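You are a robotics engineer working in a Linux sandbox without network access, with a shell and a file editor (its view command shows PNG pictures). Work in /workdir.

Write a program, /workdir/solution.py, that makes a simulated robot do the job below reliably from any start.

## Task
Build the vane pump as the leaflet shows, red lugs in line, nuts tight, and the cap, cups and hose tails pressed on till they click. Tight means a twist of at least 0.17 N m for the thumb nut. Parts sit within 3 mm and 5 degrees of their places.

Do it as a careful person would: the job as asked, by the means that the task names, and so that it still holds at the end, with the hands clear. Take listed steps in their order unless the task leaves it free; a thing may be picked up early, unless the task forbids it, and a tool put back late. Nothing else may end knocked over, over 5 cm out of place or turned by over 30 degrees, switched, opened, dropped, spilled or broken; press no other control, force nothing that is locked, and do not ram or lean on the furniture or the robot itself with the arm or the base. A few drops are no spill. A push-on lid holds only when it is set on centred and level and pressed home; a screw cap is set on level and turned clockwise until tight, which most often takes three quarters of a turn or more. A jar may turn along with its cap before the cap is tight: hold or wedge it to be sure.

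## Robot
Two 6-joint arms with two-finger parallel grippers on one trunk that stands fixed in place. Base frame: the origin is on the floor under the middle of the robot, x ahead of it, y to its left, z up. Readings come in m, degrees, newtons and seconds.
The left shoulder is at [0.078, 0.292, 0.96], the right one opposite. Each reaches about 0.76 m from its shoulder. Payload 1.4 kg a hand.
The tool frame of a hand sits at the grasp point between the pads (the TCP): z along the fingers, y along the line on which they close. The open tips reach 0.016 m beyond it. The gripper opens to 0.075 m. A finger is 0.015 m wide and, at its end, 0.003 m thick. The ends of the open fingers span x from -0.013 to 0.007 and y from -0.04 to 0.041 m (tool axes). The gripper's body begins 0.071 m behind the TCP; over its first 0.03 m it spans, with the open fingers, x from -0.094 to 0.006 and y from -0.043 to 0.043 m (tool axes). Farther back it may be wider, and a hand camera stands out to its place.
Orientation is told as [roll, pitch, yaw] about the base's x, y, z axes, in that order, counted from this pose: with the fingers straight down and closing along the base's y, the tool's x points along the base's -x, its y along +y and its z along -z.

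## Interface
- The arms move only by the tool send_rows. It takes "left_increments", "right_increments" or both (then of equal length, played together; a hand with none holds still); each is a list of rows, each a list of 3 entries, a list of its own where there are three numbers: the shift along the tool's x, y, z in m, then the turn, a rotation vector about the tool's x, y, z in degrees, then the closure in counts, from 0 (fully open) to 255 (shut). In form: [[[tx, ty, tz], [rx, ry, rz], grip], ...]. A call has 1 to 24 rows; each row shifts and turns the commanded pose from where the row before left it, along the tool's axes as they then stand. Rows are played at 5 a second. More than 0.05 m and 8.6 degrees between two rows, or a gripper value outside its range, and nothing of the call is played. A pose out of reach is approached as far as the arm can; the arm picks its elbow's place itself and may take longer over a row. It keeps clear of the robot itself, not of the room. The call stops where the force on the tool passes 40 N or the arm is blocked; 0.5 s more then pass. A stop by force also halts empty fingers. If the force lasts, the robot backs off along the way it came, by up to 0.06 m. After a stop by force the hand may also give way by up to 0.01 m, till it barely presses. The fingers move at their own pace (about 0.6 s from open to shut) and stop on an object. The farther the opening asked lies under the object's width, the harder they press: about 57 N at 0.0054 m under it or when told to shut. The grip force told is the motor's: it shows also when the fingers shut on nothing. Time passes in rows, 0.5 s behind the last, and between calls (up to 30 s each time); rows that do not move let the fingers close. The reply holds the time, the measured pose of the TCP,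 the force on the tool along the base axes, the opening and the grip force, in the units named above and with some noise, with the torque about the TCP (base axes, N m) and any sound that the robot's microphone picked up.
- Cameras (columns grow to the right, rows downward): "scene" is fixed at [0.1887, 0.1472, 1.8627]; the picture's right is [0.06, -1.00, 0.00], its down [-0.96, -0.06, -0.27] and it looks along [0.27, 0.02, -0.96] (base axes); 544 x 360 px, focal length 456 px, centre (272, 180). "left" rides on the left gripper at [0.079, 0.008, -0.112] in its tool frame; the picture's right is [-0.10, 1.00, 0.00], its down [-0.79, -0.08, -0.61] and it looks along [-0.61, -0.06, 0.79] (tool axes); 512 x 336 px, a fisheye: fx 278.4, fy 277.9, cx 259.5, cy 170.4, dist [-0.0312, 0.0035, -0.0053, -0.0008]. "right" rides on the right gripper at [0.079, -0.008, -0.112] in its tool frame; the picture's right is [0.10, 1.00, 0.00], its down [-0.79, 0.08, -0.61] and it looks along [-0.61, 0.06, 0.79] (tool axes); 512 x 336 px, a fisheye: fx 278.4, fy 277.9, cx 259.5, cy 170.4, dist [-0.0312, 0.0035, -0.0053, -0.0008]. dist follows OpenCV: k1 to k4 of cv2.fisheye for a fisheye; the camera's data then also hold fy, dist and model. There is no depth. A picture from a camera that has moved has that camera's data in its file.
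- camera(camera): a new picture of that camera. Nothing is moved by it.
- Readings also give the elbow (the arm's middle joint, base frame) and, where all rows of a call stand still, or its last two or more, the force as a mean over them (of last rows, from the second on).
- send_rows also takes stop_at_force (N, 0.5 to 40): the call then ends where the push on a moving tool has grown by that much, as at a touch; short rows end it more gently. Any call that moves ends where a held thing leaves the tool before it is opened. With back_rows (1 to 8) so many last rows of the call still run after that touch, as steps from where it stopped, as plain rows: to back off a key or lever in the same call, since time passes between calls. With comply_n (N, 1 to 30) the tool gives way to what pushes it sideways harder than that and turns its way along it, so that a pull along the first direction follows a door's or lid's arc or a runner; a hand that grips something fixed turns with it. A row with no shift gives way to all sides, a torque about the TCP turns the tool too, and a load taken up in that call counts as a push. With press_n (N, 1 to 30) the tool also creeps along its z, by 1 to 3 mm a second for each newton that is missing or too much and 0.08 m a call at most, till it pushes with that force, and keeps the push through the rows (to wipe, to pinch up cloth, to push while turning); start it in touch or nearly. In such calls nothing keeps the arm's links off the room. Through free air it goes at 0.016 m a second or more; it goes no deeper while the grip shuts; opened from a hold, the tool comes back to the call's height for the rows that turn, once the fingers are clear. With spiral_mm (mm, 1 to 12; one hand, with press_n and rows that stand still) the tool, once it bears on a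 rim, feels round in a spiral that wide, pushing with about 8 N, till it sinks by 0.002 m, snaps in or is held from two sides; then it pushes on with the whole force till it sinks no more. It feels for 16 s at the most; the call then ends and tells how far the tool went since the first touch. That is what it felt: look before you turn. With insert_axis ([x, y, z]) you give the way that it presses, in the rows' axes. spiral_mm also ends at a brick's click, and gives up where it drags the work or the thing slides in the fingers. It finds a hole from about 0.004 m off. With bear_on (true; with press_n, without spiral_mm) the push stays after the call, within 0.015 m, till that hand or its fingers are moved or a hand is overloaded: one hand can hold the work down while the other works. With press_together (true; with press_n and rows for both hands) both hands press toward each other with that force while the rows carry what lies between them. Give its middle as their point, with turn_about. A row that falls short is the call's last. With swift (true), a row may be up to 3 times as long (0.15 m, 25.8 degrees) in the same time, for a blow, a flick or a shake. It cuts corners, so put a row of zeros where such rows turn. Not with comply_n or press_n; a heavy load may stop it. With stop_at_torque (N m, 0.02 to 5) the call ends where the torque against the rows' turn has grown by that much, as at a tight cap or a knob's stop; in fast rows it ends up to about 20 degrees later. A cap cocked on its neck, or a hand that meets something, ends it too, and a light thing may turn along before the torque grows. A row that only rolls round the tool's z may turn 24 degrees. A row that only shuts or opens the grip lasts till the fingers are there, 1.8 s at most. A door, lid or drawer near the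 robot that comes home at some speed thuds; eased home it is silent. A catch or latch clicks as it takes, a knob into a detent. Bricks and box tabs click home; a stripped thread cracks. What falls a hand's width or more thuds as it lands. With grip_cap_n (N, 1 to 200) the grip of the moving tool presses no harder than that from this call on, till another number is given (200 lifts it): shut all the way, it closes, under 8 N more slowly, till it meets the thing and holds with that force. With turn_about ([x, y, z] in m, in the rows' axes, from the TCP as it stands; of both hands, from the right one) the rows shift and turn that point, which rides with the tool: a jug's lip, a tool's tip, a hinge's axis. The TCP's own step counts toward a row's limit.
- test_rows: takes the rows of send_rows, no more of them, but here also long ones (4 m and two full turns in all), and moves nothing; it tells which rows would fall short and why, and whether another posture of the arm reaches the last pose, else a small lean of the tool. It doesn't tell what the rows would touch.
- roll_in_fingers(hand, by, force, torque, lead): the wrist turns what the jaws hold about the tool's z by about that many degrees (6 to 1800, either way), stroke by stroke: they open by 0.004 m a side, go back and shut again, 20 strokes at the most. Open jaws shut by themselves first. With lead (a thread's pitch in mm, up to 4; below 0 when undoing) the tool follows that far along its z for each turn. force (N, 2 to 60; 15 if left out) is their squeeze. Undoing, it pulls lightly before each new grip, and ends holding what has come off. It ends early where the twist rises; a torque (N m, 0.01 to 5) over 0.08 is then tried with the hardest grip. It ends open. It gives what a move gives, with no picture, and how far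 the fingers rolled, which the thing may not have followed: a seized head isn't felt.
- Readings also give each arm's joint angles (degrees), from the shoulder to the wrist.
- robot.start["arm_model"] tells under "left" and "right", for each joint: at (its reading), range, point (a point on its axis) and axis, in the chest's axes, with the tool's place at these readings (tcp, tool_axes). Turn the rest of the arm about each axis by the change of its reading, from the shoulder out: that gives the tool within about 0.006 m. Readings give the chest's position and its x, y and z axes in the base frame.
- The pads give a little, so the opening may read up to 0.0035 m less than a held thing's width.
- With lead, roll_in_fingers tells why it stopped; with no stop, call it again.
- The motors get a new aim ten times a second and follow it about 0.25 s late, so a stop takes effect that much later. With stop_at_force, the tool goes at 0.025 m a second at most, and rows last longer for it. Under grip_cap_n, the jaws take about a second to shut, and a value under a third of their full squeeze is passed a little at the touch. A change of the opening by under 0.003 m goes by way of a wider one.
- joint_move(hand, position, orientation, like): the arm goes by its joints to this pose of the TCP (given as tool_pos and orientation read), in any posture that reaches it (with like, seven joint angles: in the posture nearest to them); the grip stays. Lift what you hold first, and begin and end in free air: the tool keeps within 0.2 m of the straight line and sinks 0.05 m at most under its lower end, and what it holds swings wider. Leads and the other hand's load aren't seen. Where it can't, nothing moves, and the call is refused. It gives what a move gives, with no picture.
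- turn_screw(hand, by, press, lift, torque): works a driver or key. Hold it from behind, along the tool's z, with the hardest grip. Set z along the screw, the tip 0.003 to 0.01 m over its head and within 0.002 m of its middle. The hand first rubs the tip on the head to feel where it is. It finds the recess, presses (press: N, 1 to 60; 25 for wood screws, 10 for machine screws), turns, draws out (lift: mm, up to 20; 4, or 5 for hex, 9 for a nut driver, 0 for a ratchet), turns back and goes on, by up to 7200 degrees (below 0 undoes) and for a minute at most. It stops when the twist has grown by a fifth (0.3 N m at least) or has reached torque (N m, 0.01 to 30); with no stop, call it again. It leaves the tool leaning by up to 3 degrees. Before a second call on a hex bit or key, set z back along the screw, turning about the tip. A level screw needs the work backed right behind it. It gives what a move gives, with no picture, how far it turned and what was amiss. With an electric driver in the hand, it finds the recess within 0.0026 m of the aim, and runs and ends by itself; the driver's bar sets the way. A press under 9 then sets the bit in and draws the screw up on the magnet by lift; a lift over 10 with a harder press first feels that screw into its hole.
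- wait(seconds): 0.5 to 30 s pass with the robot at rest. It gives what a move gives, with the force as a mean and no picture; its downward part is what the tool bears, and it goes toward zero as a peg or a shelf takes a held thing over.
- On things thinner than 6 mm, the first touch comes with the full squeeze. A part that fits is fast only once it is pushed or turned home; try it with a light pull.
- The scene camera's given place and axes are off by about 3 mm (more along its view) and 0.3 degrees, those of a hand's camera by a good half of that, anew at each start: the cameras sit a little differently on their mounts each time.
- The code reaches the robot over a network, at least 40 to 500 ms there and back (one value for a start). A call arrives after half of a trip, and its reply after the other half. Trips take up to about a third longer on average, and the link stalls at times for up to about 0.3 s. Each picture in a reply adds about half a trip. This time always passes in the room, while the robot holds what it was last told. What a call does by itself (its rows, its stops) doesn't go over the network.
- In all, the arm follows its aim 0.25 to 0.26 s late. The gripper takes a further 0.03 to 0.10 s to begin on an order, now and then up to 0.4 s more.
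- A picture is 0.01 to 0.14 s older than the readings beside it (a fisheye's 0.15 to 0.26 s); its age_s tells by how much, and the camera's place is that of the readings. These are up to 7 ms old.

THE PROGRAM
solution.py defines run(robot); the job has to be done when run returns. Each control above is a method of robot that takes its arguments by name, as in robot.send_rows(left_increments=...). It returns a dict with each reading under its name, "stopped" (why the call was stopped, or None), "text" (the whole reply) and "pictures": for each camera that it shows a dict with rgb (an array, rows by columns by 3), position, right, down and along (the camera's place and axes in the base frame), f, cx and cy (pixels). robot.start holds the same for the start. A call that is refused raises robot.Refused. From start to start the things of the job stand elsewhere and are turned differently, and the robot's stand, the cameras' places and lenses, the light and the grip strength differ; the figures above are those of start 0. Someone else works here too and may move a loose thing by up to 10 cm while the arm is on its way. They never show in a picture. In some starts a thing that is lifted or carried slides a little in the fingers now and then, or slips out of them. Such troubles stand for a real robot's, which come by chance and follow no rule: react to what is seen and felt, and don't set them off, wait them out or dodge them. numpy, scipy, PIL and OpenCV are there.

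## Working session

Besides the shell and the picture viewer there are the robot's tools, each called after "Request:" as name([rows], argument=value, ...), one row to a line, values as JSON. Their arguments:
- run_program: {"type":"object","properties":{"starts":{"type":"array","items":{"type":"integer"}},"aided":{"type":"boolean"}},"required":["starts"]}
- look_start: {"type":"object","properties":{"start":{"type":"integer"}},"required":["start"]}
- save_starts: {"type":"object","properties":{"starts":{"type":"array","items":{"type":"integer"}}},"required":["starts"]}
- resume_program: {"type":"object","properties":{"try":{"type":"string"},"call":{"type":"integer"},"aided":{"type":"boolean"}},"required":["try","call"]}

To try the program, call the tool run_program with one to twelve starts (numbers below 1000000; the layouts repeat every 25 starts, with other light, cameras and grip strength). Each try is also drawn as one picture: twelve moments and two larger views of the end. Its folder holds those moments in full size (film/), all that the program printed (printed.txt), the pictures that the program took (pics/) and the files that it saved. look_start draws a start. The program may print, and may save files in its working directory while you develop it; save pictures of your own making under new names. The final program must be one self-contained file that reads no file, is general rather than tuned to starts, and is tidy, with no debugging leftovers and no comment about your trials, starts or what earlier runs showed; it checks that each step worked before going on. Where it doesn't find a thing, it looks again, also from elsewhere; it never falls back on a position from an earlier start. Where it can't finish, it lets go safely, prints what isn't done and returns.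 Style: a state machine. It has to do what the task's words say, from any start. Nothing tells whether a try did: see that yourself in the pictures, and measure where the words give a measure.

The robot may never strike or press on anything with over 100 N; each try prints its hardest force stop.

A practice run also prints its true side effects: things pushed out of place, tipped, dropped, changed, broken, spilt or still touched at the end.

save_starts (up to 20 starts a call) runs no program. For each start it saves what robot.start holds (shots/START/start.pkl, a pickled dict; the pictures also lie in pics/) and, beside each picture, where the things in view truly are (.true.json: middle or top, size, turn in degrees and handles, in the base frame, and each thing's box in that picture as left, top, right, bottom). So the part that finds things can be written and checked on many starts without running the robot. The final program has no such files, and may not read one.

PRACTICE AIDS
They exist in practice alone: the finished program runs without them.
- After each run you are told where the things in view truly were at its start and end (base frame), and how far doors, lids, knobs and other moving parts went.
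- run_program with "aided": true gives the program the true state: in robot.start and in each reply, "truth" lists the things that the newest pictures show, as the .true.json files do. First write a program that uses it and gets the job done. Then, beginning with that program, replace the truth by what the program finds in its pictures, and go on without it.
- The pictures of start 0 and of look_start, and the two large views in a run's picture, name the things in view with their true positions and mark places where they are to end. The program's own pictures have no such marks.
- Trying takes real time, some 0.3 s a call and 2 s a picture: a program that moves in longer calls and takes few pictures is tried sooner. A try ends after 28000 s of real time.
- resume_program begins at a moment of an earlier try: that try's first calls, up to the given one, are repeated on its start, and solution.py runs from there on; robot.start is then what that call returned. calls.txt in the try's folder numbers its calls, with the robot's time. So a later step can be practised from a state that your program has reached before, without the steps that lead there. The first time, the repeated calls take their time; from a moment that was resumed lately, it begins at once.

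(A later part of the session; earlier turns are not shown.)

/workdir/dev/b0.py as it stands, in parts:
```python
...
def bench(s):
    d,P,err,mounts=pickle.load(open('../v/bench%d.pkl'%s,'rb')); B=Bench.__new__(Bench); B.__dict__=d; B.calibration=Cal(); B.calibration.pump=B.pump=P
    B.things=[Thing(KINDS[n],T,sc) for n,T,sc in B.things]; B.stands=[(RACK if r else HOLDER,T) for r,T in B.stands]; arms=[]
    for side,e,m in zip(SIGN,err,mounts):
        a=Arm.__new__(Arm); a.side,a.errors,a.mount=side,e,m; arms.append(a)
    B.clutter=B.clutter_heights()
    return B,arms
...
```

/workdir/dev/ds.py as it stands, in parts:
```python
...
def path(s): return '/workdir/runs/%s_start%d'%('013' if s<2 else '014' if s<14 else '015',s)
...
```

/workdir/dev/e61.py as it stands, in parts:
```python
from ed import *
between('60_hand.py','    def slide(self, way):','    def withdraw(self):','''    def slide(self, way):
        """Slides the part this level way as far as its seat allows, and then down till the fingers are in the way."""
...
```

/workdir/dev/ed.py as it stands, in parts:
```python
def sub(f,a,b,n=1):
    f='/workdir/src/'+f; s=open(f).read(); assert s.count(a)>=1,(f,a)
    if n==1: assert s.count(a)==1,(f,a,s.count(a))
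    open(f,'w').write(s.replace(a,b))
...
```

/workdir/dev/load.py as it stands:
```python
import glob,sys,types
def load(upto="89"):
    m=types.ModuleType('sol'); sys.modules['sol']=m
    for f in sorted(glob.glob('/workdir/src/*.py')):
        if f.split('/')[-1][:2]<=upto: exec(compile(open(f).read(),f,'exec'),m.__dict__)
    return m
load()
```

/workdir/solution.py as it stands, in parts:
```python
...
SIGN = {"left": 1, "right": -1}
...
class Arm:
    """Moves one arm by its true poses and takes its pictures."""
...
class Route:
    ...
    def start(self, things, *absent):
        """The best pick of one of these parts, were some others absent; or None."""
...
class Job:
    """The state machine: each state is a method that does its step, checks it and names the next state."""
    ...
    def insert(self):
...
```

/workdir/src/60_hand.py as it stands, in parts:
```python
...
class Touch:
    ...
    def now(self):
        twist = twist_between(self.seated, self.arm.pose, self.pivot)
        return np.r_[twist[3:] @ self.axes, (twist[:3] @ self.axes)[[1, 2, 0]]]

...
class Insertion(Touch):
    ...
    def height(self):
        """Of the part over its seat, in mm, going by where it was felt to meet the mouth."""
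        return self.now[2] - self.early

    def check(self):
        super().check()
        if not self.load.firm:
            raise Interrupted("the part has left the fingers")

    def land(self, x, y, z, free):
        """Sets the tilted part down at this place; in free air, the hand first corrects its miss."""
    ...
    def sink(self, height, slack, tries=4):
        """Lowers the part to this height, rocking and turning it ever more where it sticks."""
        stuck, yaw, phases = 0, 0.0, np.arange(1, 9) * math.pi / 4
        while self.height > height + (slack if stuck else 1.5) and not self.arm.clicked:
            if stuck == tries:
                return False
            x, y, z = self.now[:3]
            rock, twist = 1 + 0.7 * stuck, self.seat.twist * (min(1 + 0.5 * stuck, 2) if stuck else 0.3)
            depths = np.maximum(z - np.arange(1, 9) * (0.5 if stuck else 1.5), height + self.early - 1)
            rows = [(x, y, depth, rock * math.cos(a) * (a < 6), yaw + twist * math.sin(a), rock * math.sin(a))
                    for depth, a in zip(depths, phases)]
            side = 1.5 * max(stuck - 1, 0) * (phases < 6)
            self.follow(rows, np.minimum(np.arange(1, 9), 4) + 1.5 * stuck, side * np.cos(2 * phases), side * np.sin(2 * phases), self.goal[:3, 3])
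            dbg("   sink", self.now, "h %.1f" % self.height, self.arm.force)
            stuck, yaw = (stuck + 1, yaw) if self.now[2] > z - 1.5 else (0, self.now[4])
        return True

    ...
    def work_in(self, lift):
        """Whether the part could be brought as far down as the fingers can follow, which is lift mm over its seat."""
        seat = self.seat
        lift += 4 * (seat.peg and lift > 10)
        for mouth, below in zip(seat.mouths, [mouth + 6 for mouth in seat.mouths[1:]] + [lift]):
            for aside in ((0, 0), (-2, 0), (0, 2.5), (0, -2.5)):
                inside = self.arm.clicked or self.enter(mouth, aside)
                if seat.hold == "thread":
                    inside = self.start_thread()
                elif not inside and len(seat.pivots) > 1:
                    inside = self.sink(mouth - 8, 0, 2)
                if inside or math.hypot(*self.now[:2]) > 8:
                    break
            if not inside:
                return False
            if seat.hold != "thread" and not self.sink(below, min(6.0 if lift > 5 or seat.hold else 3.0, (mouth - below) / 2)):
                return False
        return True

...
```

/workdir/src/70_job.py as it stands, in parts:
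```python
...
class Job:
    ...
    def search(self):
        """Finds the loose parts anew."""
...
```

View /workdir/v/b.png

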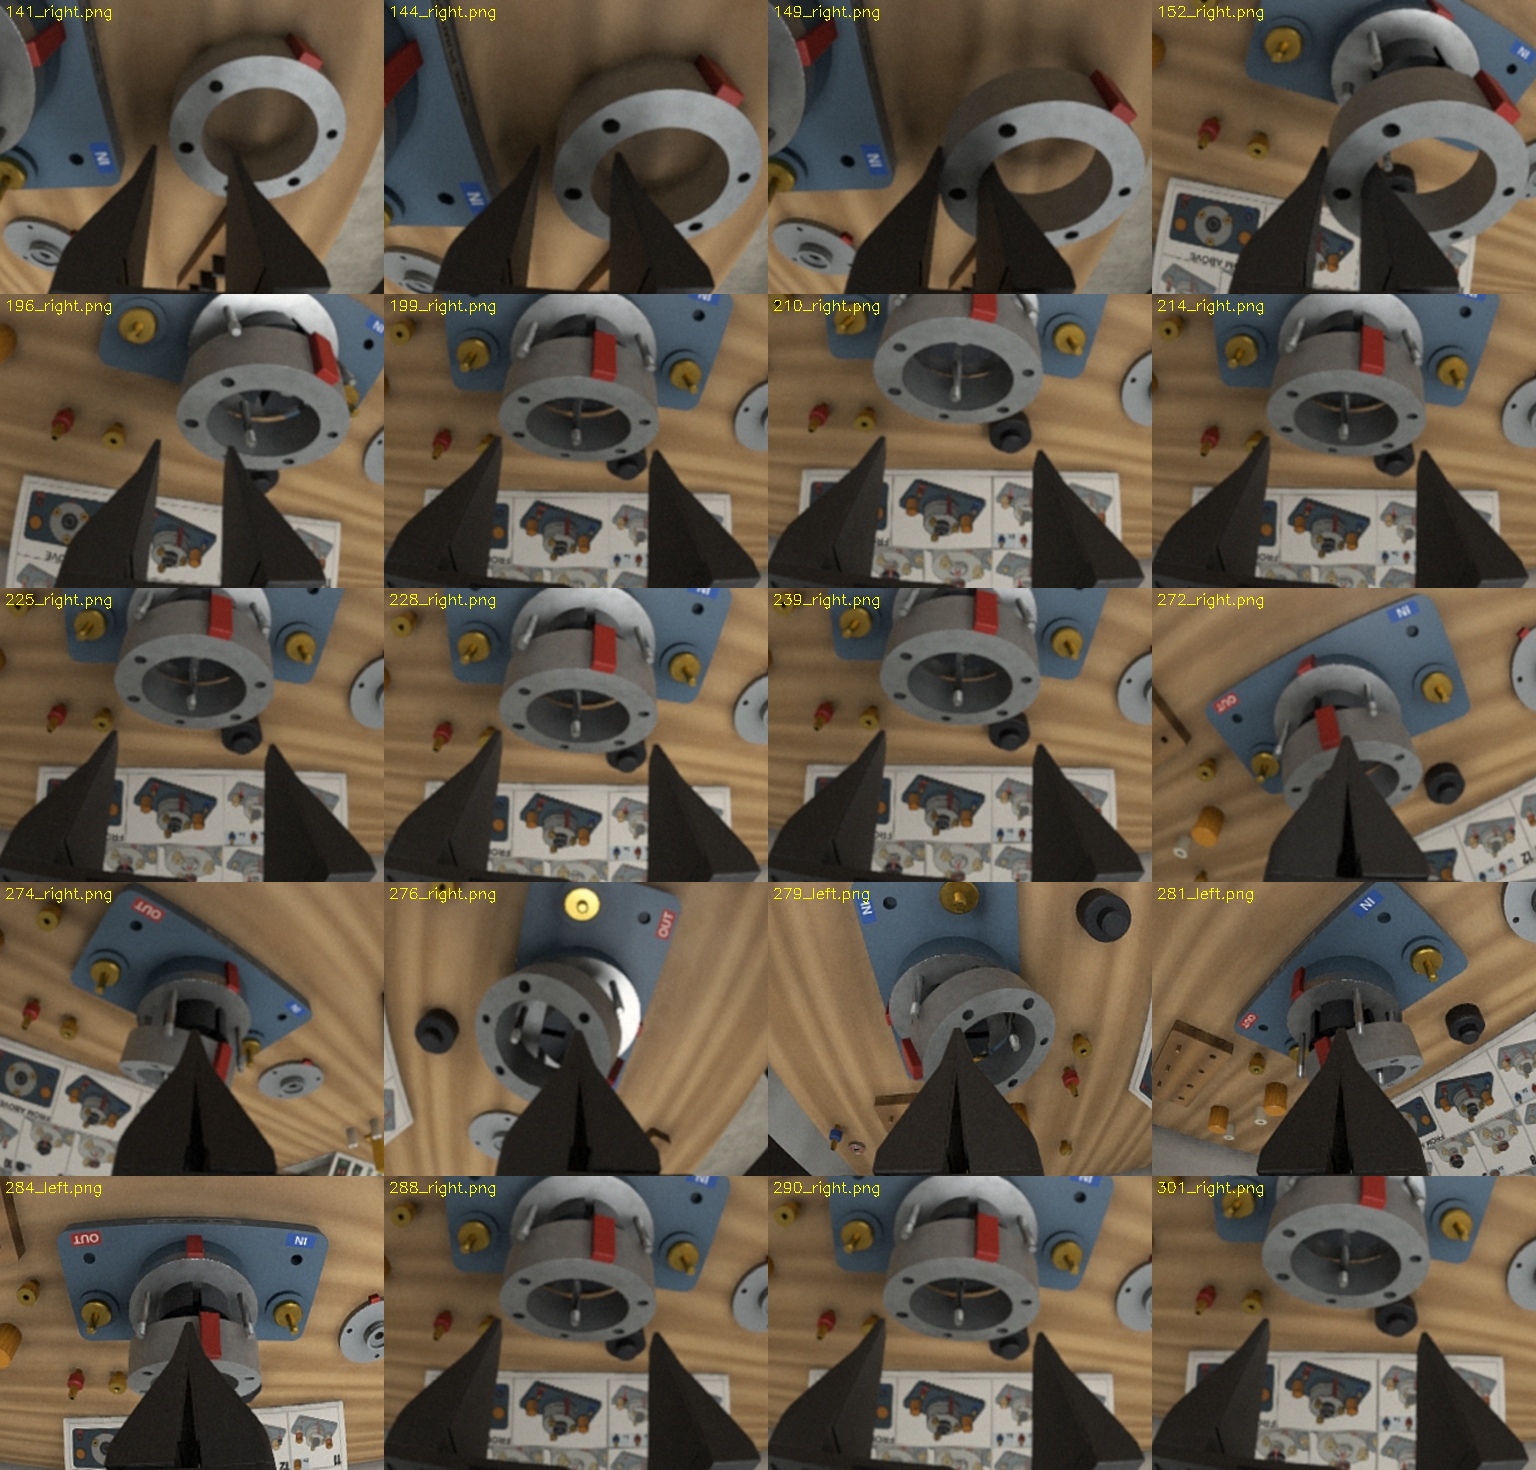

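```bash
cd /workdir && cat runs/069_start315/pics/152_right.json; echo; cat runs/069_start315/pics/196_right.json; echo; cat dev/ve.py; cat src/90_dbg.py; cat /tmp/fv.log; grep -n "def rise" -A14 src/20_arm.py; grep -n "def ease" -A14 src/20_arm.py;  grep -n "def find_fallen" -A32 src/47_things.py
```

```text
{"position": [0.3735, -0.1287, 0.9849], "right": [-0.3588, 0.9334, -0.015], "down": [0.6229, 0.2513, 0.7408], "along": [0.6952, 0.2564, -0.6716], "f": 278.4, "cx": 259.5, "cy": 170.4, "fy": 277.9, "dist": [-0.0312, 0.0035, -0.0053, -0.0008], "model": "fisheye", "age_s": 0.214}
{"position": [0.3935, -0.1252, 0.9896], "right": [-0.317, 0.9483, -0.0078], "down": [0.6619, 0.2272, 0.7144], "along": [0.6793, 0.2214, -0.6996], "f": 278.4, "cx": 259.5, "cy": 170.4, "fy": 277.9, "dist": [-0.0312, 0.0035, -0.0053, -0.0008], "model": "fisheye", "age_s": 0.221}
"""python ve.py RUNDIR : dev build + a run() that rebuilds the job at the vane check"""
from shots import *
from scipy.optimize import least_squares
import os
d='/workdir/runs/'+sys.argv[1]; cache=d+'/state.txt'
if not os.path.exists(cache):
    S=[shot(f) for f in sorted(glob.glob(d+'/s*.pkl'))]; st={}
    for side in SIGN:
        L=[s for s in S if s['side']==side]; Q=[joint_angles(side,s['p'].reading) for s in L]
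        def res(e): return np.r_[np.concatenate([twist_between(flawed_pose(side,q,e),s['p'].tool,s['p'].tool[:3,3]) for q,s in zip(Q,L)]),0.001*(e-USUAL_FLAWS)]
        r=least_squares(res,USUAL_FLAWS); print(side,len(L),np.abs(r.fun).max()); p=L[-1]['p']
        st[side]=(r.x.tolist(),(inverse(p.tool)@p.eye).tolist(),p.wood.tolist())
    st['pump']=S[-1]['pump'].tolist(); open(cache,'w').write(repr(st))
os.system('python /workdir/dev/build.py')
open('/workdir/solution.py','a').write('''
STATE = %s
class _Cal:
    def doubt(self, picture): return spread([0.35] * 3, [1.3] * 3)
def _survey(self):
    for arm in self.arms:
        arm.errors, arm.mount, arm.wood = (np.array(x) for x in STATE[arm.side]); arm.wood = np.float32(arm.wood)
        arm.grip = int(grip_for(arm.width)); arm.anchor(arm.aim_for(arm.joints, np.zeros(6)))
    self.arm = min(self.arms, key=lambda arm: -arm.reading[0, 3])
    b = self.bench = Bench.__new__(Bench)
    b.calibration, b.pump, b.fitted, b.things, b.stands, b.pump_shape = _Cal(), np.array(STATE['pump']), [], [], [], base_shape()
    b.clutter = np.zeros(BENCH.shape[:2], np.uint8)
    for seat in SEATS[:8]: b.fit(seat)
    self.outliers = SEATS[4:8]
    return State.SIGHT_VANES
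Job.survey = _survey
Job.choose = Job.recover = lambda self: None
''' % open(cache).read())


import sys, time, pickle, traceback
np.set_printoptions(linewidth=250, suppress=True, precision=1)
cv2.setNumThreads(1)
SHOTS = []
import resource
def dbg_cpu(): return "cpu %.0f rss %d" % (time.process_time(), resource.getrusage(0).ru_maxrss >> 10)
def dbg_shot(p, items, tag):
    im = cv2.resize(p.rgb, None, fx=2, fy=2, interpolation=cv2.INTER_CUBIC)
    for sh, T in items:
        for u in p.project(carry(T, visible_edges(p, sh, T)[0])): cv2.circle(im, (int((u[0]+.5)*32), int((u[1]+.5)*32)), 9, (0, 255, 0), -1, cv2.LINE_AA, 4)
    cv2.putText(im, '%d %s' % (len(SHOTS), tag), (280, 30), 0, 0.8, (255, 255, 0), 2); cv2.imwrite('s%03d.jpg' % len(SHOTS), im[..., ::-1])
    d = {k: v for k, v in p.__dict__.items() if k not in ('arm', 'tones', 'rgb', 'free')}; d['free'] = np.packbits(p.free); d['png'] = cv2.imencode('.png', p.rgb)[1]
    pickle.dump(dict(pic=d, tag=tag, poses=[T for _, T in items], side=p.arm.side, width=p.arm.width, truth=JOB[0].robot.truth, fitted=len(JOB[0].bench.fitted) if JOB[0].bench else -1, pump=JOB[0].bench and JOB[0].bench.pump), open('s%03d.pkl' % len(SHOTS), 'wb'))
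    print('     shot', len(SHOTS), tag); SHOTS.append(tag)
def dbg_shots(pictures, thing):
    for p in pictures: dbg_shot(p, [thing.solid] if thing else [], 'fallen')
def dbg_truth(job):
    kind = job.seat.kind; P = job.bench.pump @ job.seat.place; c = carry(P, kind.middle); L = [t for t in job.robot.truth if t['name'] == kind.name]
    if not L: return ''
    t = min(L, key=lambda t: math.dist(t['centre'], c))
    return 'TRUTH %s foot %.0f tilt %s yaw %s' % ((np.array(t['centre']) - c) / MM, (t['foot_top_z'][0] - TABLE) / MM, t['tilt'], t['yaw'])
def dbg_vanes(job):
    T = job.robot.truth; rot = [t for t in T if t['name'] == 'slotted rotor']
    R = [(np.array(t['centre']) - rot[0]['centre']) * 1e3 for t in T if t['name'] == 'carbon vane' and rot]
    return 'TRUE ' + str(sorted((4 + round(heading(r) / 90) % 4, round(math.hypot(*r[:2])), round(r[2]), t) for r, t in zip(R, [t['tilt'] for t in T if t['name'] == 'carbon vane']) if math.hypot(*r[:2]) < 40))
def dbg_search(job, before):
    now = job.bench.things; f = lambda t: '%s(%d,%d,%d)r%d/%.2f' % (t.kind.name, *((t.middle - [0, 0, TABLE]) * 1e3), t.rest, t.score)
    same = lambda a, b: a.kind is b.kind and math.dist(a.middle, b.middle) < .012 and a.rest == b.rest
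    print('   SEARCH', len(now), 'of', 20 - len(job.bench.fitted), 'gone', [f(a) for a in before if not any(same(a, b) for b in now)], 'new', [f(a) for a in now if not any(same(a, b) for b in before)])
    print('   truth', [(t['name'], np.round(np.array(t['centre']) * 1e3).tolist(), t['tilt']) for t in job.robot.seen if t['name'] == job.seat.kind.name][-8:])
class Tap:
    def __init__(s, robot): s.r = robot; s.start = robot.start; s.Refused = robot.Refused; s.truth = []; s.seen = []; s.n = 0; s.f = open('trace.txt', 'w', buffering=1)
    def __getattr__(s, n):
        def f(**k):
            x = getattr(s.r, n)(**k); s.n += 1
            s.f.write('%d %s %s\n%s\n' % (s.n, n, {a: (len(b) if 'incr' in a else b) for a, b in k.items()}, '' if n == 'camera' else x['text']))
            for l in x['text'].splitlines():
                if l.startswith('heard'): print('   >>', l)
            if x.get('truth'): s.truth = x['truth']; s.seen = [t for t in s.seen if not any(t['name'] == u['name'] and math.dist(t['centre'], u['centre']) < .002 for u in s.truth)][-60:] + s.truth
            return x
        return f
JOB = []
def run(robot):
    out = sys.stdout; sys.stdout = open('log.txt', 'w', buffering=1); t = time.time()
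    try:
        JOB.append(Job(Tap(robot))); JOB[0].run()
    except Exception:
        traceback.print_exc(file=sys.stdout); print(traceback.format_exc().splitlines()[-1], file=out)
    print('real %.0f' % (time.time() - t)); sys.stdout = out; print('fitted', JOB[0].bench and len(JOB[0].bench.fitted), 'calls', JOB[0].robot.n, 'real %.0f' % (time.time() - t))
333:    def rise(self, height, **options):
334-        """Goes up by so many mm, as straight as the joints allow."""
335-        start, z = self.joints, self.reading[2, 3]
336-        heights = z + np.linspace(0, height, math.ceil(height / 10) + 1)[1:] * MM
337-        return self.reach([self.raised(start, h, LOWEST[2]) for h in heights], **options)
338-
339-    def ease(self, newtons=0):
340-        """Takes all strain off the joints but for this downward push, so that the tool stays where it is."""
341-        return self.play([self.aim_for(self.joints, downward(newtons))])
342-
343-    def open_to(self, width, **options):
344-        return self.play([self.aim], grip_for(width), **options)
345-
346-    def raised(self, q, height, least_bend=STRETCHED):
347-        """The posture with the TCP at least this high, as nearly over its place as the joints allow."""
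339:    def ease(self, newtons=0):
340-        """Takes all strain off the joints but for this downward push, so that the tool stays where it is."""
341-        return self.play([self.aim_for(self.joints, downward(newtons))])
342-
343-    def open_to(self, width, **options):
344-        return self.play([self.aim], grip_for(width), **options)
345-
346-    def raised(self, q, height, least_bend=STRETCHED):
347-        """The posture with the TCP at least this high, as nearly over its place as the joints allow."""
348-        T = tool_pose(self.side, q)
349-        if T[2, 3] >= height:
350-            return q
351-        return np.clip(joint_angles(self.side, shifted(T, UP * (height - T[2, 3])), min(q[2], least_bend)), LOWEST, HIGHEST)
352-
353-    def climb(self, q, height):
```

```bash
cd /workdir && python - <<'E'
import glob,re,collections,numpy as np
out=collections.defaultdict(list)
for f in sorted(glob.glob('runs/05[14]_*/log.txt')+glob.glob('runs/048_*/log.txt')):
    kind=None; m=0
    for l in open(f):
        if l.startswith('## '):
            kind=' '.join(l.split()[2:4])
        if l.startswith('# INSERT'): m=0; n=0; tr=0
        if l.startswith('   try'): tr+=1
        if l.startswith('   sink'):
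            v=[float(x) for x in re.search(r'\[(.*?)\]',l)[1].split()]; m=max(m,np.hypot(v[0],v[1])); n+=1
        if l.startswith('   release'):
            v=[float(x) for x in re.search(r'\[(.*?)\]',l)[1].split()]
            out[kind].append((round(m,1),round(np.hypot(v[0],v[1]),1),tr,n,f.split('/')[1]))
for k,v in out.items():
    print(k,len(v),'max in sink',sorted(v)[::-1][:4],'| release',sorted([x[1] for x in v])[::-1][:5])
    if k in('cylinder ring','end plate'): print('   tries',[x[2] for x in v],[x[3] for x in v])
E
```

```text
dowel pin 71 max in sink [(np.float64(3.9), np.float64(3.9), 1, 1, '048_start58'), (np.float64(2.7), np.float64(2.7), 1, 1, '051_start106'), (np.float64(2.6), np.float64(2.6), 1, 1, '051_start105'), (np.float64(2.6), np.float64(2.6), 1, 1, '048_start72')] | release [np.float64(4.0), np.float64(3.9), np.float64(3.6), np.float64(3.4), np.float64(3.3)]
slotted rotor 35 max in sink [(np.float64(4.4), np.float64(4.4), 1, 2, '054_start117'), (np.float64(4.3), np.float64(4.2), 1, 2, '048_start62'), (np.float64(4.0), np.float64(4.0), 1, 3, '048_start64'), (np.float64(4.0), np.float64(4.0), 1, 2, '054_start122')] | release [np.float64(4.4), np.float64(4.2), np.float64(4.0), np.float64(4.0), np.float64(3.9)]
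cylinder ring 35 max in sink [(np.float64(29.7), np.float64(29.2), 2, 10, '048_start54'), (np.float64(5.3), np.float64(4.0), 4, 7, '048_start66'), (np.float64(4.7), np.float64(4.7), 1, 1, '051_start107'), (np.float64(3.8), np.float64(3.8), 1, 1, '051_start109')] | release [np.float64(29.2), np.float64(4.7), np.float64(4.0), np.float64(3.8), np.float64(3.7)]
   tries [1, 1, 1, 2, 1, 1, 1, 1, 1, 4, 1, 1, 1, 1, 1, 1, 1, 1, 1, 1, 1, 1, 1, 1, 1, 1, 1, 1, 1, 1, 1, 1, 1, 1, 1] [1, 1, 1, 10, 2, 1, 1, 1, 1, 7, 1, 1, 2, 1, 1, 1, 1, 1, 1, 1, 1, 1, 1, 1, 2, 1, 1, 1, 1, 1, 1, 1, 1, 1, 1]
carbon vane 136 max in sink [(np.float64(6.0), np.float64(6.0), 1, 1, '048_start64'), (np.float64(5.8), np.float64(5.8), 4, 1, '054_start112'), (np.float64(4.6), np.float64(4.6), 1, 1, '051_start123'), (np.float64(4.1), np.float64(4.1), 1, 1, '048_start57')] | release [np.float64(6.8), np.float64(6.7), np.float64(6.4), np.float64(6.3), np.float64(6.1)]
end plate 33 max in sink [(np.float64(4.8), np.float64(4.8), 1, 1, '048_start57'), (np.float64(4.7), np.float64(4.7), 1, 1, '048_start50'), (np.float64(3.6), np.float64(3.6), 1, 1, '048_start66'), (np.float64(3.4), np.float64(3.4), 1, 1, '051_start100')] | release [np.float64(4.8), np.float64(4.7), np.float64(3.6), np.float64(3.4), np.float64(2.9)]
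   tries [1, 1, 1, 1, 1, 1, 1, 1, 1, 1, 1, 1, 1, 1, 1, 1, 1, 1, 1, 1, 1, 1, 1, 1, 1, 1, 1, 1, 1, 1, 1, 1, 1] [1, 1, 1, 1, 1, 1, 1, 1, 1, 1, 1, 1, 1, 1, 1, 1, 1, 1, 1, 1, 1, 1, 1, 1, 1, 1, 1, 1, 1, 1, 1, 1, 1]
thumb nut 98 max in sink [(0, np.float64(5.4), 1, 0, '054_start114'), (0, np.float64(4.6), 1, 0, '048_start66'), (0, np.float64(4.5), 1, 0, '051_start101'), (0, np.float64(4.3), 1, 0, '054_start112')] | release [np.float64(5.4), np.float64(4.6), np.float64(4.5), np.float64(4.3), np.float64(4.0)]
ball bearing 33 max in sink [(0, np.float64(3.5), 1, 0, '048_start72'), (0, np.float64(2.2), 1, 0, '048_start66'), (0, np.float64(2.1), 1, 0, '048_start64'), (0, np.float64(2.0), 1, 0, '054_start111')] | release [np.float64(3.5), np.float64(2.2), np.float64(2.1), np.float64(2.0), np.float64(1.8)]
bearing cap 32 max in sink [(np.float64(2.2), np.float64(1.9), 1, 1, '051_start102'), (np.float64(1.8), np.float64(2.6), 1, 1, '054_start110'), (np.float64(1.8), np.float64(1.5), 1, 1, '048_start72'), (np.float64(1.7), np.float64(1.3), 1, 1, '048_start62')] | release [np.float64(2.8), np.float64(2.6), np.float64(2.3), np.float64(2.2), np.float64(2.2)]
felt filter 63 max in sink [(np.float64(3.5), np.float64(3.5), 4, 1, '054_start141'), (np.float64(3.1), np.float64(3.1), 1, 1, '054_start122'), (np.float64(3.1), np.float64(3.1), 1, 1, '054_start118'), (np.float64(2.8), np.float64(2.8), 1, 1, '048_start72')] | release [np.float64(3.5), np.float64(3.1), np.float64(3.1), np.float64(2.8), np.float64(2.7)]
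filter cup 62 max in sink [(np.float64(5.6), np.float64(2.9), 2, 1, '048_start56'), (np.float64(5.6), np.float64(2.4), 2, 1, '054_start141'), (np.float64(5.2), np.float64(1.5), 2, 1, '051_start104'), (np.float64(5.1), np.float64(3.0), 2, 1, '051_start106')] | release [np.float64(3.0), np.float64(2.9), np.float64(2.6), np.float64(2.6), np.float64(2.4)]
blue hose 31 max in sink [(np.float64(3.1), np.float64(3.8), 2, 2, '054_start141'), (np.float64(3.1), np.float64(2.9), 1, 2, '051_start123'), (np.float64(2.8), np.float64(1.4), 1, 1, '054_start114'), (np.float64(2.3), np.float64(2.8), 1, 3, '054_start122')] | release [np.float64(3.8), np.float64(3.3), np.float64(3.2), np.float64(2.9), np.float64(2.9)]
red hose 31 max in sink [(np.float64(2.9), np.float64(3.8), 1, 2, '051_start101'), (np.float64(2.9), np.float64(3.5), 3, 1, '048_start72'), (np.float64(2.5), np.float64(3.6), 1, 2, '054_start122'), (np.float64(2.5), np.float64(2.6), 1, 1, '048_start50')] | release [np.float64(3.8), np.float64(3.6), np.float64(3.5), np.float64(3.5), np.float64(3.1)]
```

```bash
cd /workdir; pgrep -f fv.py; cat /tmp/fv.log; ls -la v/a.png; grep -n "cylinder ring" -A42 runs/048_start54/log.txt | cut -c1-170 | sed -n 14,44p; echo; grep -n "## 3 cylinder ring" -A40 runs/048_start66/log.txt | cut -c1-170 | sed -n 14,40p
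```

```text
17428
-rw-r--r-- 1 agent agent 1227910 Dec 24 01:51 v/a.png
130-   goal lift 0.0 False [7.9 inf] slide 0.7
131-# SET_DOWN t 294.3 call 157 cpu 59 rss 199
132-   held 0.71/244 [-0.  -0.1 -0.1  0.   0.  -0.1] 0.71/244 [-0.1 -0.1 -0.3  0.1 -0.  -0. ]
133-     shot 20 down
134-     settle [-0.6  0.2  0.7]
135-   down [-0.2 -0.  -0.2]
136-# CHOOSE t 301.5 call 163 cpu 59 rss 199
137:## 3 cylinder ring right [2.9 0.6 2.2 0. ] [ 47.  55.  75.  20.  82. -12.] at [389.8 132.5 755. ] rest 0 
138-# APPROACH t 301.5 call 163 cpu 59 rss 199
139-   hover 0.57 0.75/330 [ 0.  -2.3  2.8 -0.4] miss [ 4.4 -1.6 -3.2]
140-     shot 21 hover
141-# GRASP t 313.4 call 168 cpu 60 rss 199
142-     settle [ 3.1 -3.6 -3.9]
143-     settle [ 1.8 -2.3 -2.6]
144-     settle [ 2.  -1.8 -2.1]
145-     settle [ 3.2 -2.   2.3]
146-     settle [ 2.4 -1.   2.2]
147-   at 0.75/276 [ 0.2 -1.   0.7  0.1]
148-     shot 22 at
149-     settle [ 3.2 -1.8  1.7]
150-     settle [ 2.6 -1.4  0.6]
151-   closed 18.1 54.0 [ 4.6 -3.1  1.2]
152-   held 0.75/264 [-0.2 -0.4 -0.2  0.  -0.1 -0.4] 0.76/265 [-0.2 -0.4 -0.2  0.  -0.1 -0.3]
153-     shot 23 held
154-# CARRY t 327.7 call 180 cpu 60 rss 199
155-   goal lift 18.9 True [2.1 2.1] slide 0.4
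156-# INSERT t 331.8 call 181 cpu 60 rss 199
157-   pump 0.78/426 [ 0.1 -0.5  0.  -0.8  0.7  1. ]
158-   held 0.82/243 [-0.1  0.   0.1  0.1  0.   0. ] 0.81/243 [-0.1  0.   0.1  0.1  0.   0.1]
159-     shot 24 over
160-   way ['0.7@37', '1.0@-83', '1.5@157'] [22. 45. 65. 39. 93.  6.]

122-   goal lift 19.8 True [2.8 2.8] slide 1.0
123-# INSERT t 225.3 call 137 cpu 29 rss 200
124-   pump 0.77/336 [-0.3 -0.1 -0.  -0.9  0.4  0.1]
125-   held 0.71/244 [ 0.1 -0.1  0.2 -0.1  0.1  0.2] 0.71/243 [ 0.1 -0.1  0.1 -0.1 -0.   0.2]
126-     shot 18 over
127-   way ['1.3@-29', '1.5@91', '11.4@-149'] [31. 56. 48. 36. 82. -6.]
128-     hover [ 0.3  1.3 -4.1]
129-     settle [-0.7 -0.4 -3.7]
130-     settle [-0.5 -0.4 -3.3]
131-   try (0, 0) [ 1.5 -0.2  0.6] [-6.6  1.7  1.5] [-1.3  2.2 -0.3  0.4 -0.1 -0.2]
132-   sink [-0.5 -0.  46.6  0.4 -0.1 -0.9] h 46.3 [-6.1  2.8  1.2]
133-   sink [ 2.  -4.8 46.4 -0.2  0.  -1.1] h 46.2 [-5.8  3.9  1. ]
134-     hover [0.5 0.1 1.7]
135-   try (-2, 0) [6.1 1.1 0.1] [-5.2  1.6  1.1] [-4.   1.3  0.3  1.  -0.2 -0.4]
136-   sink [-3.3 -0.2 46.9  0.   0.  -0.7] h 47.3 [-6.7  4.1  1.4]
137-   sink [ 0.2 -3.6 46.8 -0.5  0.2 -1.1] h 47.2 [-0.3  0.8  2. ]
138-     hover [-1.  -0.5 -2.6]
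139-     settle [-0.3  0.5 -2.2]
140-     settle [-0.4  0.1 -0.5]
141-   try (0, 2.5) [2.7 2.4 0.4] [-6.   4.   1.2] [ 0.3  3.3  0.2  0.2 -0.1 -0.2]
142-   sink [ 1.3  2.3 46.7  0.4 -0.2 -1. ] h 46.7 [-4.6  3.2  2.5]
143-   sink [ 5.1 -1.3 46.6 -0.7  0.3 -0.9] h 46.5 [-4.8  3.   1.9]
144-     hover [-0.9  0.1  2.2]
145-   try (0, -2.5) [ 4.  -1.7  0.4] [-0.1  0.  -5.1] [  1.4  -0.3 -13.4  -0.6  -0.1  -0.1]
146-   sink [ 3.  -2.6 11.9 -0.8 -0.1 -0.7] h 11.9 [-2.8  0.5 -4.3]
147-# RELEASE t 274.4 call 165 cpu 29 rss 200
148-   release [ 3.  -2.6 11.9 -0.8 -0.1 -0.7] h 11.9
```

View /workdir/runs/069_start320/film.png

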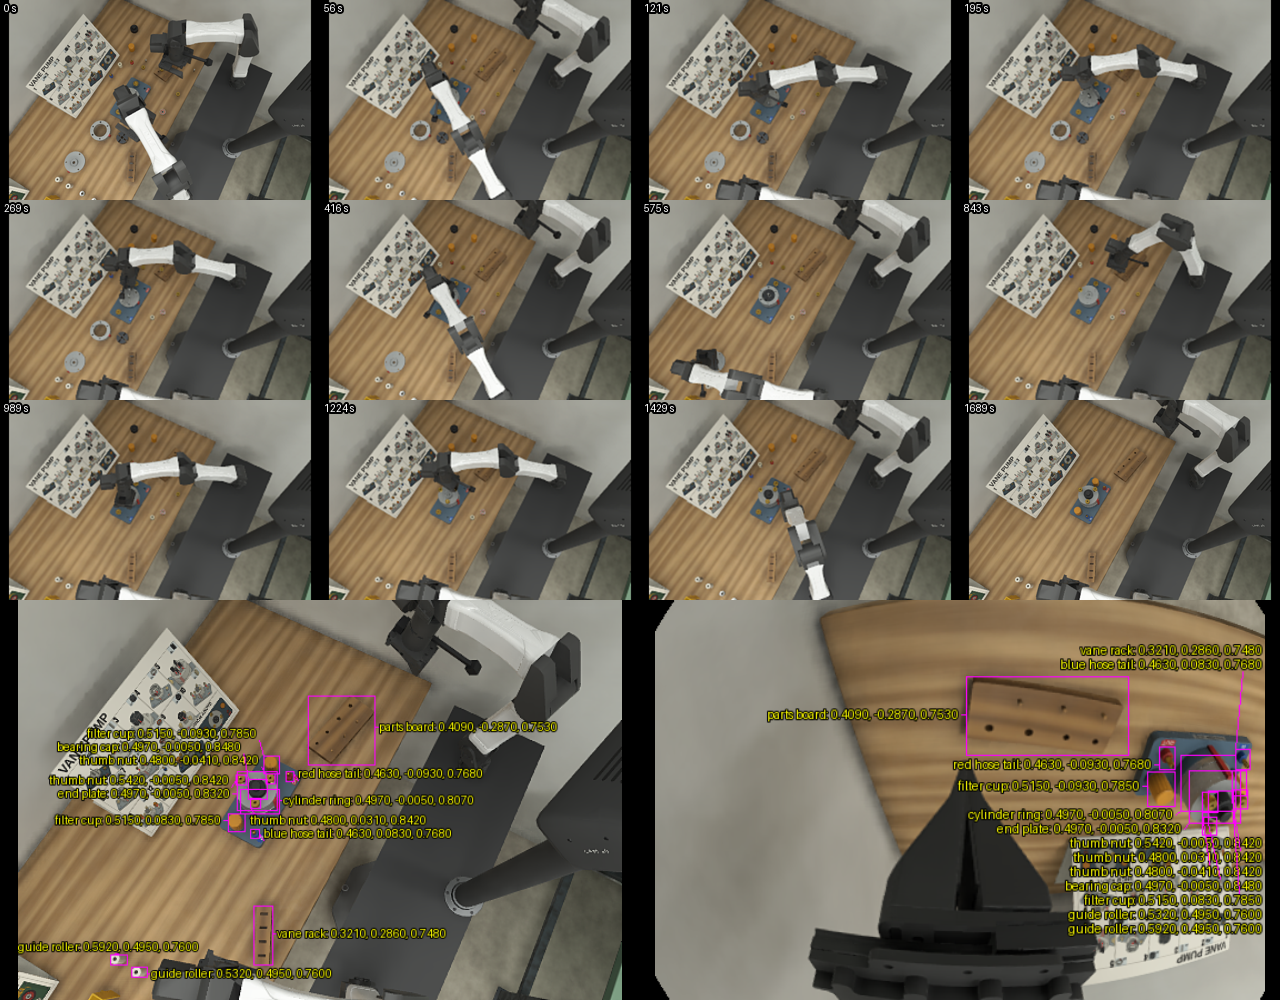

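```bash
cd /workdir && python - <<'E'
import sys
sys.path.insert(0,'dev')
from ed import *
sub('60_hand.py','''        return self.now[2] - self.early

''','''        return self.now[2] - self.early

    @property
    def astray(self):
        """Whether the part is too far aside to be in its seat, however low it has got."""
        return math.hypot(*self.now[:2]) > 8

''')
sub('60_hand.py','''            if stuck == tries:
                return False''','''            if stuck == tries or self.astray:
                return False''')
sub('60_hand.py','''else (0, self.now[4])
        return True''','''else (0, self.now[4])
        return not self.astray''')
sub('60_hand.py','''if inside or math.hypot(*self.now[:2]) > 8:''','''if inside or self.astray:''')
E
diff src_069/60_hand.py src/60_hand.py; python dev/build.py && cat >> solution.py <<'E'

_choose = Job.choose
Job.choose = lambda self: None if len(self.bench.fitted) == 4 else _choose(self)
E
pgrep -f fv.py; ls -la v/a.png
```

```text
143a144,148
>     @property
>     def astray(self):
>         """Whether the part is too far aside to be in its seat, however low it has got."""
>         return math.hypot(*self.now[:2]) > 8
> 
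191c196
<             if stuck == tries:
---
>             if stuck == tries or self.astray:
202c207
<         return True
---
>         return not self.astray
226c231
<                 if inside or math.hypot(*self.now[:2]) > 8:
---
>                 if inside or self.astray:
2791 lines
17428
-rw-r--r-- 1 agent agent 1227910 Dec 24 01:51 v/a.png
```

Request:
resume_program(try="069_start315", call=0)

```text
refused: call: 1 to 499 in that try
```

```bash
cd /workdir && grep -n "def find_mount" -A22 src/20_arm.py; grep -n "^class Arm" -A32 src/20_arm.py; grep -n "def park" -A10 src/20_arm.py
```

```text
231:    def find_mount(self, data):
232-        """Fits the camera's place on the hand to the open fingers in its picture."""
233-        picture, shape = Picture(data), finger_outline(self.width)
234-        picture.eye = self.mount
235-        loose = spread([0.15] * 3, [0.9, 0.9, 2.2], self.mount[:3, :3])
236-        start = best_shifts(picture, shape, np.eye(4), 8)[0][1]
237-        fit = Fit(picture, shape, np.eye(4), loose, self.mount[:3, 3], start, reach=8)
238-        fit = Fit(picture, shape, np.eye(4), loose, self.mount[:3, 3], fit.pose, reach=4)
239-        if fit.support > 0.6:
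240-            self.mount = self.first_mount = inverse(fit.pose) @ self.mount
241-
242-    def play(self, aims, grip=None, **options):
243-        """Sends the commanded pose through these poses; ends early at a stop."""
244-        self.grip = self.grip if grip is None else int(np.clip(round(grip), 0, 255))
245-        steps, last = [], self.aim
246-        for aim in aims:
247-            twist = twist_between(last, aim, last[:3, 3])
248-            count = max(1, math.ceil(max(np.linalg.norm(twist[:3]) / 8.4, np.linalg.norm(twist[3:]) / 49)))
249-            steps += [twisted(last, twist * (k + 1) / count, last[:3, 3]) for k in range(count)]
250-            last = aim
251-        for first in range(0, len(steps), 24):
252-            chain = [self.aim] + steps[first:first + 24]
253-            moves = [inverse(a) @ b for a, b in zip(chain, chain[1:])]
159:class Arm:
160-    """Moves one arm by its true poses and takes its pictures."""
161-
162-    LAG = np.array([0.17, 0.6, 0.38, 0.22, 0.24, 0.2])
163-    SLIGHT = np.array([0.06, 0.15, 0.15, 0.2, 0.2, 0.3])
164-    USUAL_SAG = np.array([0, 0, -0.2, 0, 0, 0])
165-
166-    def __init__(self, robot, side):
167-        self.robot, self.side = robot, side
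168-        self.errors = USUAL_FLAWS
169-        self.mount = self.first_mount = nominal_mount(side)
170-        self.grip, self.wood = 0, np.zeros(3, np.float32)
171-        self.sag = self.strain = self.USUAL_SAG
172-        self.weight, self.load_point = 0.0, np.zeros(3)
173-        self.clicked = self.touched = self.shaken = False
174-        self.note(robot.start)
175-        self.aim = self.reading
176-
177-    def note(self, reply):
178-        self.reply, self.stopped = reply, reply["stopped"]
179-        R = Rotation.from_euler("xyz", reply[self.side + "_orientation"], degrees=True).as_matrix()
180-        self.reading = pose(reply[self.side + "_tool_pos"], R @ FINGERS_DOWN)
181-        self.force = np.array(reply.get(self.side + "_mean force", reply[self.side + "_wrist_force"]))
182-        self.torque = np.array(reply[self.side + "_wrist_torque"])
183-        self.width = reply[self.side + "_gripper_width"] / MM
184-        self.squeeze = reply[self.side + "_grasp_force"]
185-        self.listen(reply)
186-
187-    def listen(self, reply):
188-        for sound in re.findall("snap|click|pop", " ".join(re.findall("(?m)^heard.*", reply["text"]))):
189-            self.clicked = sound != "pop"
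190-        return reply
191-
384:    def park(self, relief=None):
385-        place = pose([0.27, 0.37 * SIGN[self.side], 1.0], hand_axes(10 * SIGN[self.side], 10))
386-        if np.linalg.norm(self.miss(place)) > 30:
387-            self.travel(place, relief, rest=0, opening=0)
```

```bash
cd /workdir && cat >> solution.py <<'E'
import json
_mount, _run = Arm.find_mount, run
def _find(self, data):
    w, self.width = self.width, 75.0
    _mount(self, data); self.width = w
Arm.find_mount = _find
def run(robot):
    P = {}
    for side in SIGN:
        f = '/workdir/runs/069_start315/pics/000_' + side
        P[side] = json.load(open(f + '.json')); P[side]['rgb'] = np.ascontiguousarray(cv2.imread(f + '.png')[..., ::-1])
    robot.start['pictures'] = P
    _run(robot)
E
ls -la v/a.png
```

```text
-rw-r--r-- 1 agent agent 1227910 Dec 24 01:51 v/a.png
```

Request:
resume_program(try="069_start315", call=1, aided=true)

```text
start 315: the program ran to its end; ended at 266 s after 153 calls; force stops 0; side effects: none; picture: runs/070_start315/film.png
truly, at the start (base frame, m): slotted rotor middle [0.666, 0.287, 0.755], turned -81.0 degrees; cylinder ring middle [0.296, 0.011, 0.755], turned -24.0 degrees; end plate middle [0.499, 0.163, 0.75], turned -63.0 degrees; carbon vane middle [0.342, 0.216, 0.763], turned -23.0 degrees; carbon vane middle [0.329, 0.187, 0.763], turned -23.0 degrees; carbon vane middle [0.317, 0.157, 0.763], turned -23.0 degrees; carbon vane middle [0.305, 0.128, 0.763], turned -23.0 degrees; dowel pin middle [0.567, -0.262, 0.754], turned -86.0 degrees; dowel pin middle [0.258, -0.088, 0.754], turned -8.0 degrees; ball bearing middle [0.249, -0.339, 0.744], turned -80.0 degrees; felt filter middle [0.529, -0.35, 0.753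], turned 25.0 degrees; felt filter middle [0.518, -0.464, 0.753], turned -55.0 degrees; thumb nut middle [0.581, -0.142, 0.752], turned 65.0 degrees; thumb nut middle [0.601, -0.383, 0.752], turned -139.0 degrees; thumb nut middle [0.445, -0.213, 0.752], turned 102.0 degrees; blue hose tail middle [0.241, -0.276, 0.761], turned 57.0 degrees
truly, at the end (base frame, m): slotted rotor middle [0.447, -0.054, 0.807], turned 180.0 degrees; cylinder ring middle [0.447, -0.055, 0.807], turned -90.0 degrees; end plate middle [0.499, 0.163, 0.75], turned -63.0 degrees; carbon vane middle [0.342, 0.216, 0.763], turned -23.0 degrees; carbon vane middle [0.329, 0.187, 0.763], turned -23.0 degrees; carbon vane middle [0.317, 0.157, 0.763], turned -23.0 degrees; carbon vane middle [0.305, 0.128, 0.763], turned -23.0 degrees; dowel pin middle [0.471, -0.019, 0.794], turned -7.0 degrees; ball bearing middle [0.249, -0.339, 0.744], turned -80.0 degrees; felt filter middle [0.529, -0.35, 0.753], turned 25.0 degrees; felt filter middle [0.518, -0.464, 0.753], turned -55.0 degrees; thumb nut middle [0.581, -0.142, 0.752], turned 65.0 degrees; thumb nut middle [0.601, -0.383, 0.752], turned -139.0 degrees; thumb nut middle [0.445, -0.213, 0.752], turned 102.0 degrees; blue hose tail middle [0.241, -0.276, 0.761], turned 57.0 degrees; red hose tail middle [0.575, -0.194, 0.761], turned -41.0 degrees
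fitted 4 calls 153 real 249
```

```bash
cd /workdir; grep -n "## 3 cylinder ring" -A60 runs/070_start315/log.txt | cut -c1-190; pgrep -f fv.py; ls -la v/a.png
```

```text
122:## 3 cylinder ring right [1.9 0.1 1.8 0. ] [ 49.  44.  92.  36.  84. -33.] at [297.   12.8 753.2] rest 0 
123-# APPROACH t 229.0 call 130 cpu 41 rss 204
124-   hover 0.71 0.78/314 [-0.2 -0.  -0.3  2.3] miss [-0.1  1.1 -0.5]
125-     shot 16 hover
126-   lug 0:0.78+0.88 -60:0.70+0.00 120:0.71+0.00 -179:0.71+0.00 -150:0.65+0.00 -120:0.74+0.00
127-# GRASP t 239.1 call 135 cpu 43 rss 204
128-     settle [ 0.6  1.1 -0.6]
129-     settle [-0.   0.5  0.8]
130-   at 0.81/290 [-0.1  1.2 -0.6  0.5]
131-     shot 17 at
132-   closed 18.6 51.3 [-0.9  1.2 -0.1]
133-   held 0.43/266 [-0.1 -1.1  3.  -1.3 -0.2  0.3] 0.80/265 [-0.  -0.3  3.8 -1.3 -0.1  0.3]
134-     shot 18 held
135-# CARRY t 247.1 call 142 cpu 43 rss 204
136-   goal lift 17.8 True [1.8 1.8] slide 1.3
137-# INSERT t 252.2 call 143 cpu 43 rss 204
138-   pump 0.72/544 [ 0.   0.1 -0.2  0.5 -0.3  0.6]
139-   held 0.84/234 [-0.  -0.1 -0.   0.   0.   0.1] 0.84/234 [-0.  -0.  -0.1  0.   0.   0. ]
140-     shot 19 over
141-   way ['0.3@33', '0.8@-87', '1.6@153'] [27. 43. 64. 63. 91.  7.]
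142-     hover [-0.2 -1.5 -0.3]
143-   try (0, 0) [ 3.1 -0.9 -0.3] [-3.4 -1.8 -0.2] [ -0.6  -1.7 -10.9  -0.4  -0.1  -0.1]
144-   sink [-0.7 -2.  13.4 -0.7 -0.1 -0.1] h 14.1 [ 0.8 -0.1 -3.2]
145-# RELEASE t 261.9 call 149 cpu 44 rss 204
146-   release [-0.7 -2.  13.4 -0.7 -0.1 -0.1] h 14.1
147-# CHECK t 265.9 call 152 cpu 44 rss 204
148-   pump 0.68/658 [ 0.  -0.   0.1 -0.9  1.3  0.9]
149-   heights -0.3:0.76 -0.2:0.76 0.0:0.75 6.0:0.15 9.3:0.11 11.6:0.10 15.6:0.10 16.6:0.09 19.7:0.07 22.2:0.06 26.7:0.09 28.6:0.11 29.1:0.11 30.9:0.10 35.5:0.05 36.3:0.05 39.9:0.03 42.1:0.0
150-     shot 20 check
151-   seen h -0.3 score 0.76 TRUTH [-3.7  0.9  0.8] foot 52 tilt 0 yaw -90.0
152-   check -0.34181033116642556 None True 0.0 False OK
153-# CHOOSE t 265.9 call 153 cpu 44 rss 204
154-Fitted 4 of 20 parts
155-Not done: carbon vane, carbon vane, carbon vane, carbon vane, end plate, thumb nut, thumb nut, thumb nut, ball bearing, bearing cap, felt filter, felt filter, filter cup, filter cup, blu
156-real 249
-rw-r--r-- 1 agent agent 2037850 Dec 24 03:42 v/a.png
```

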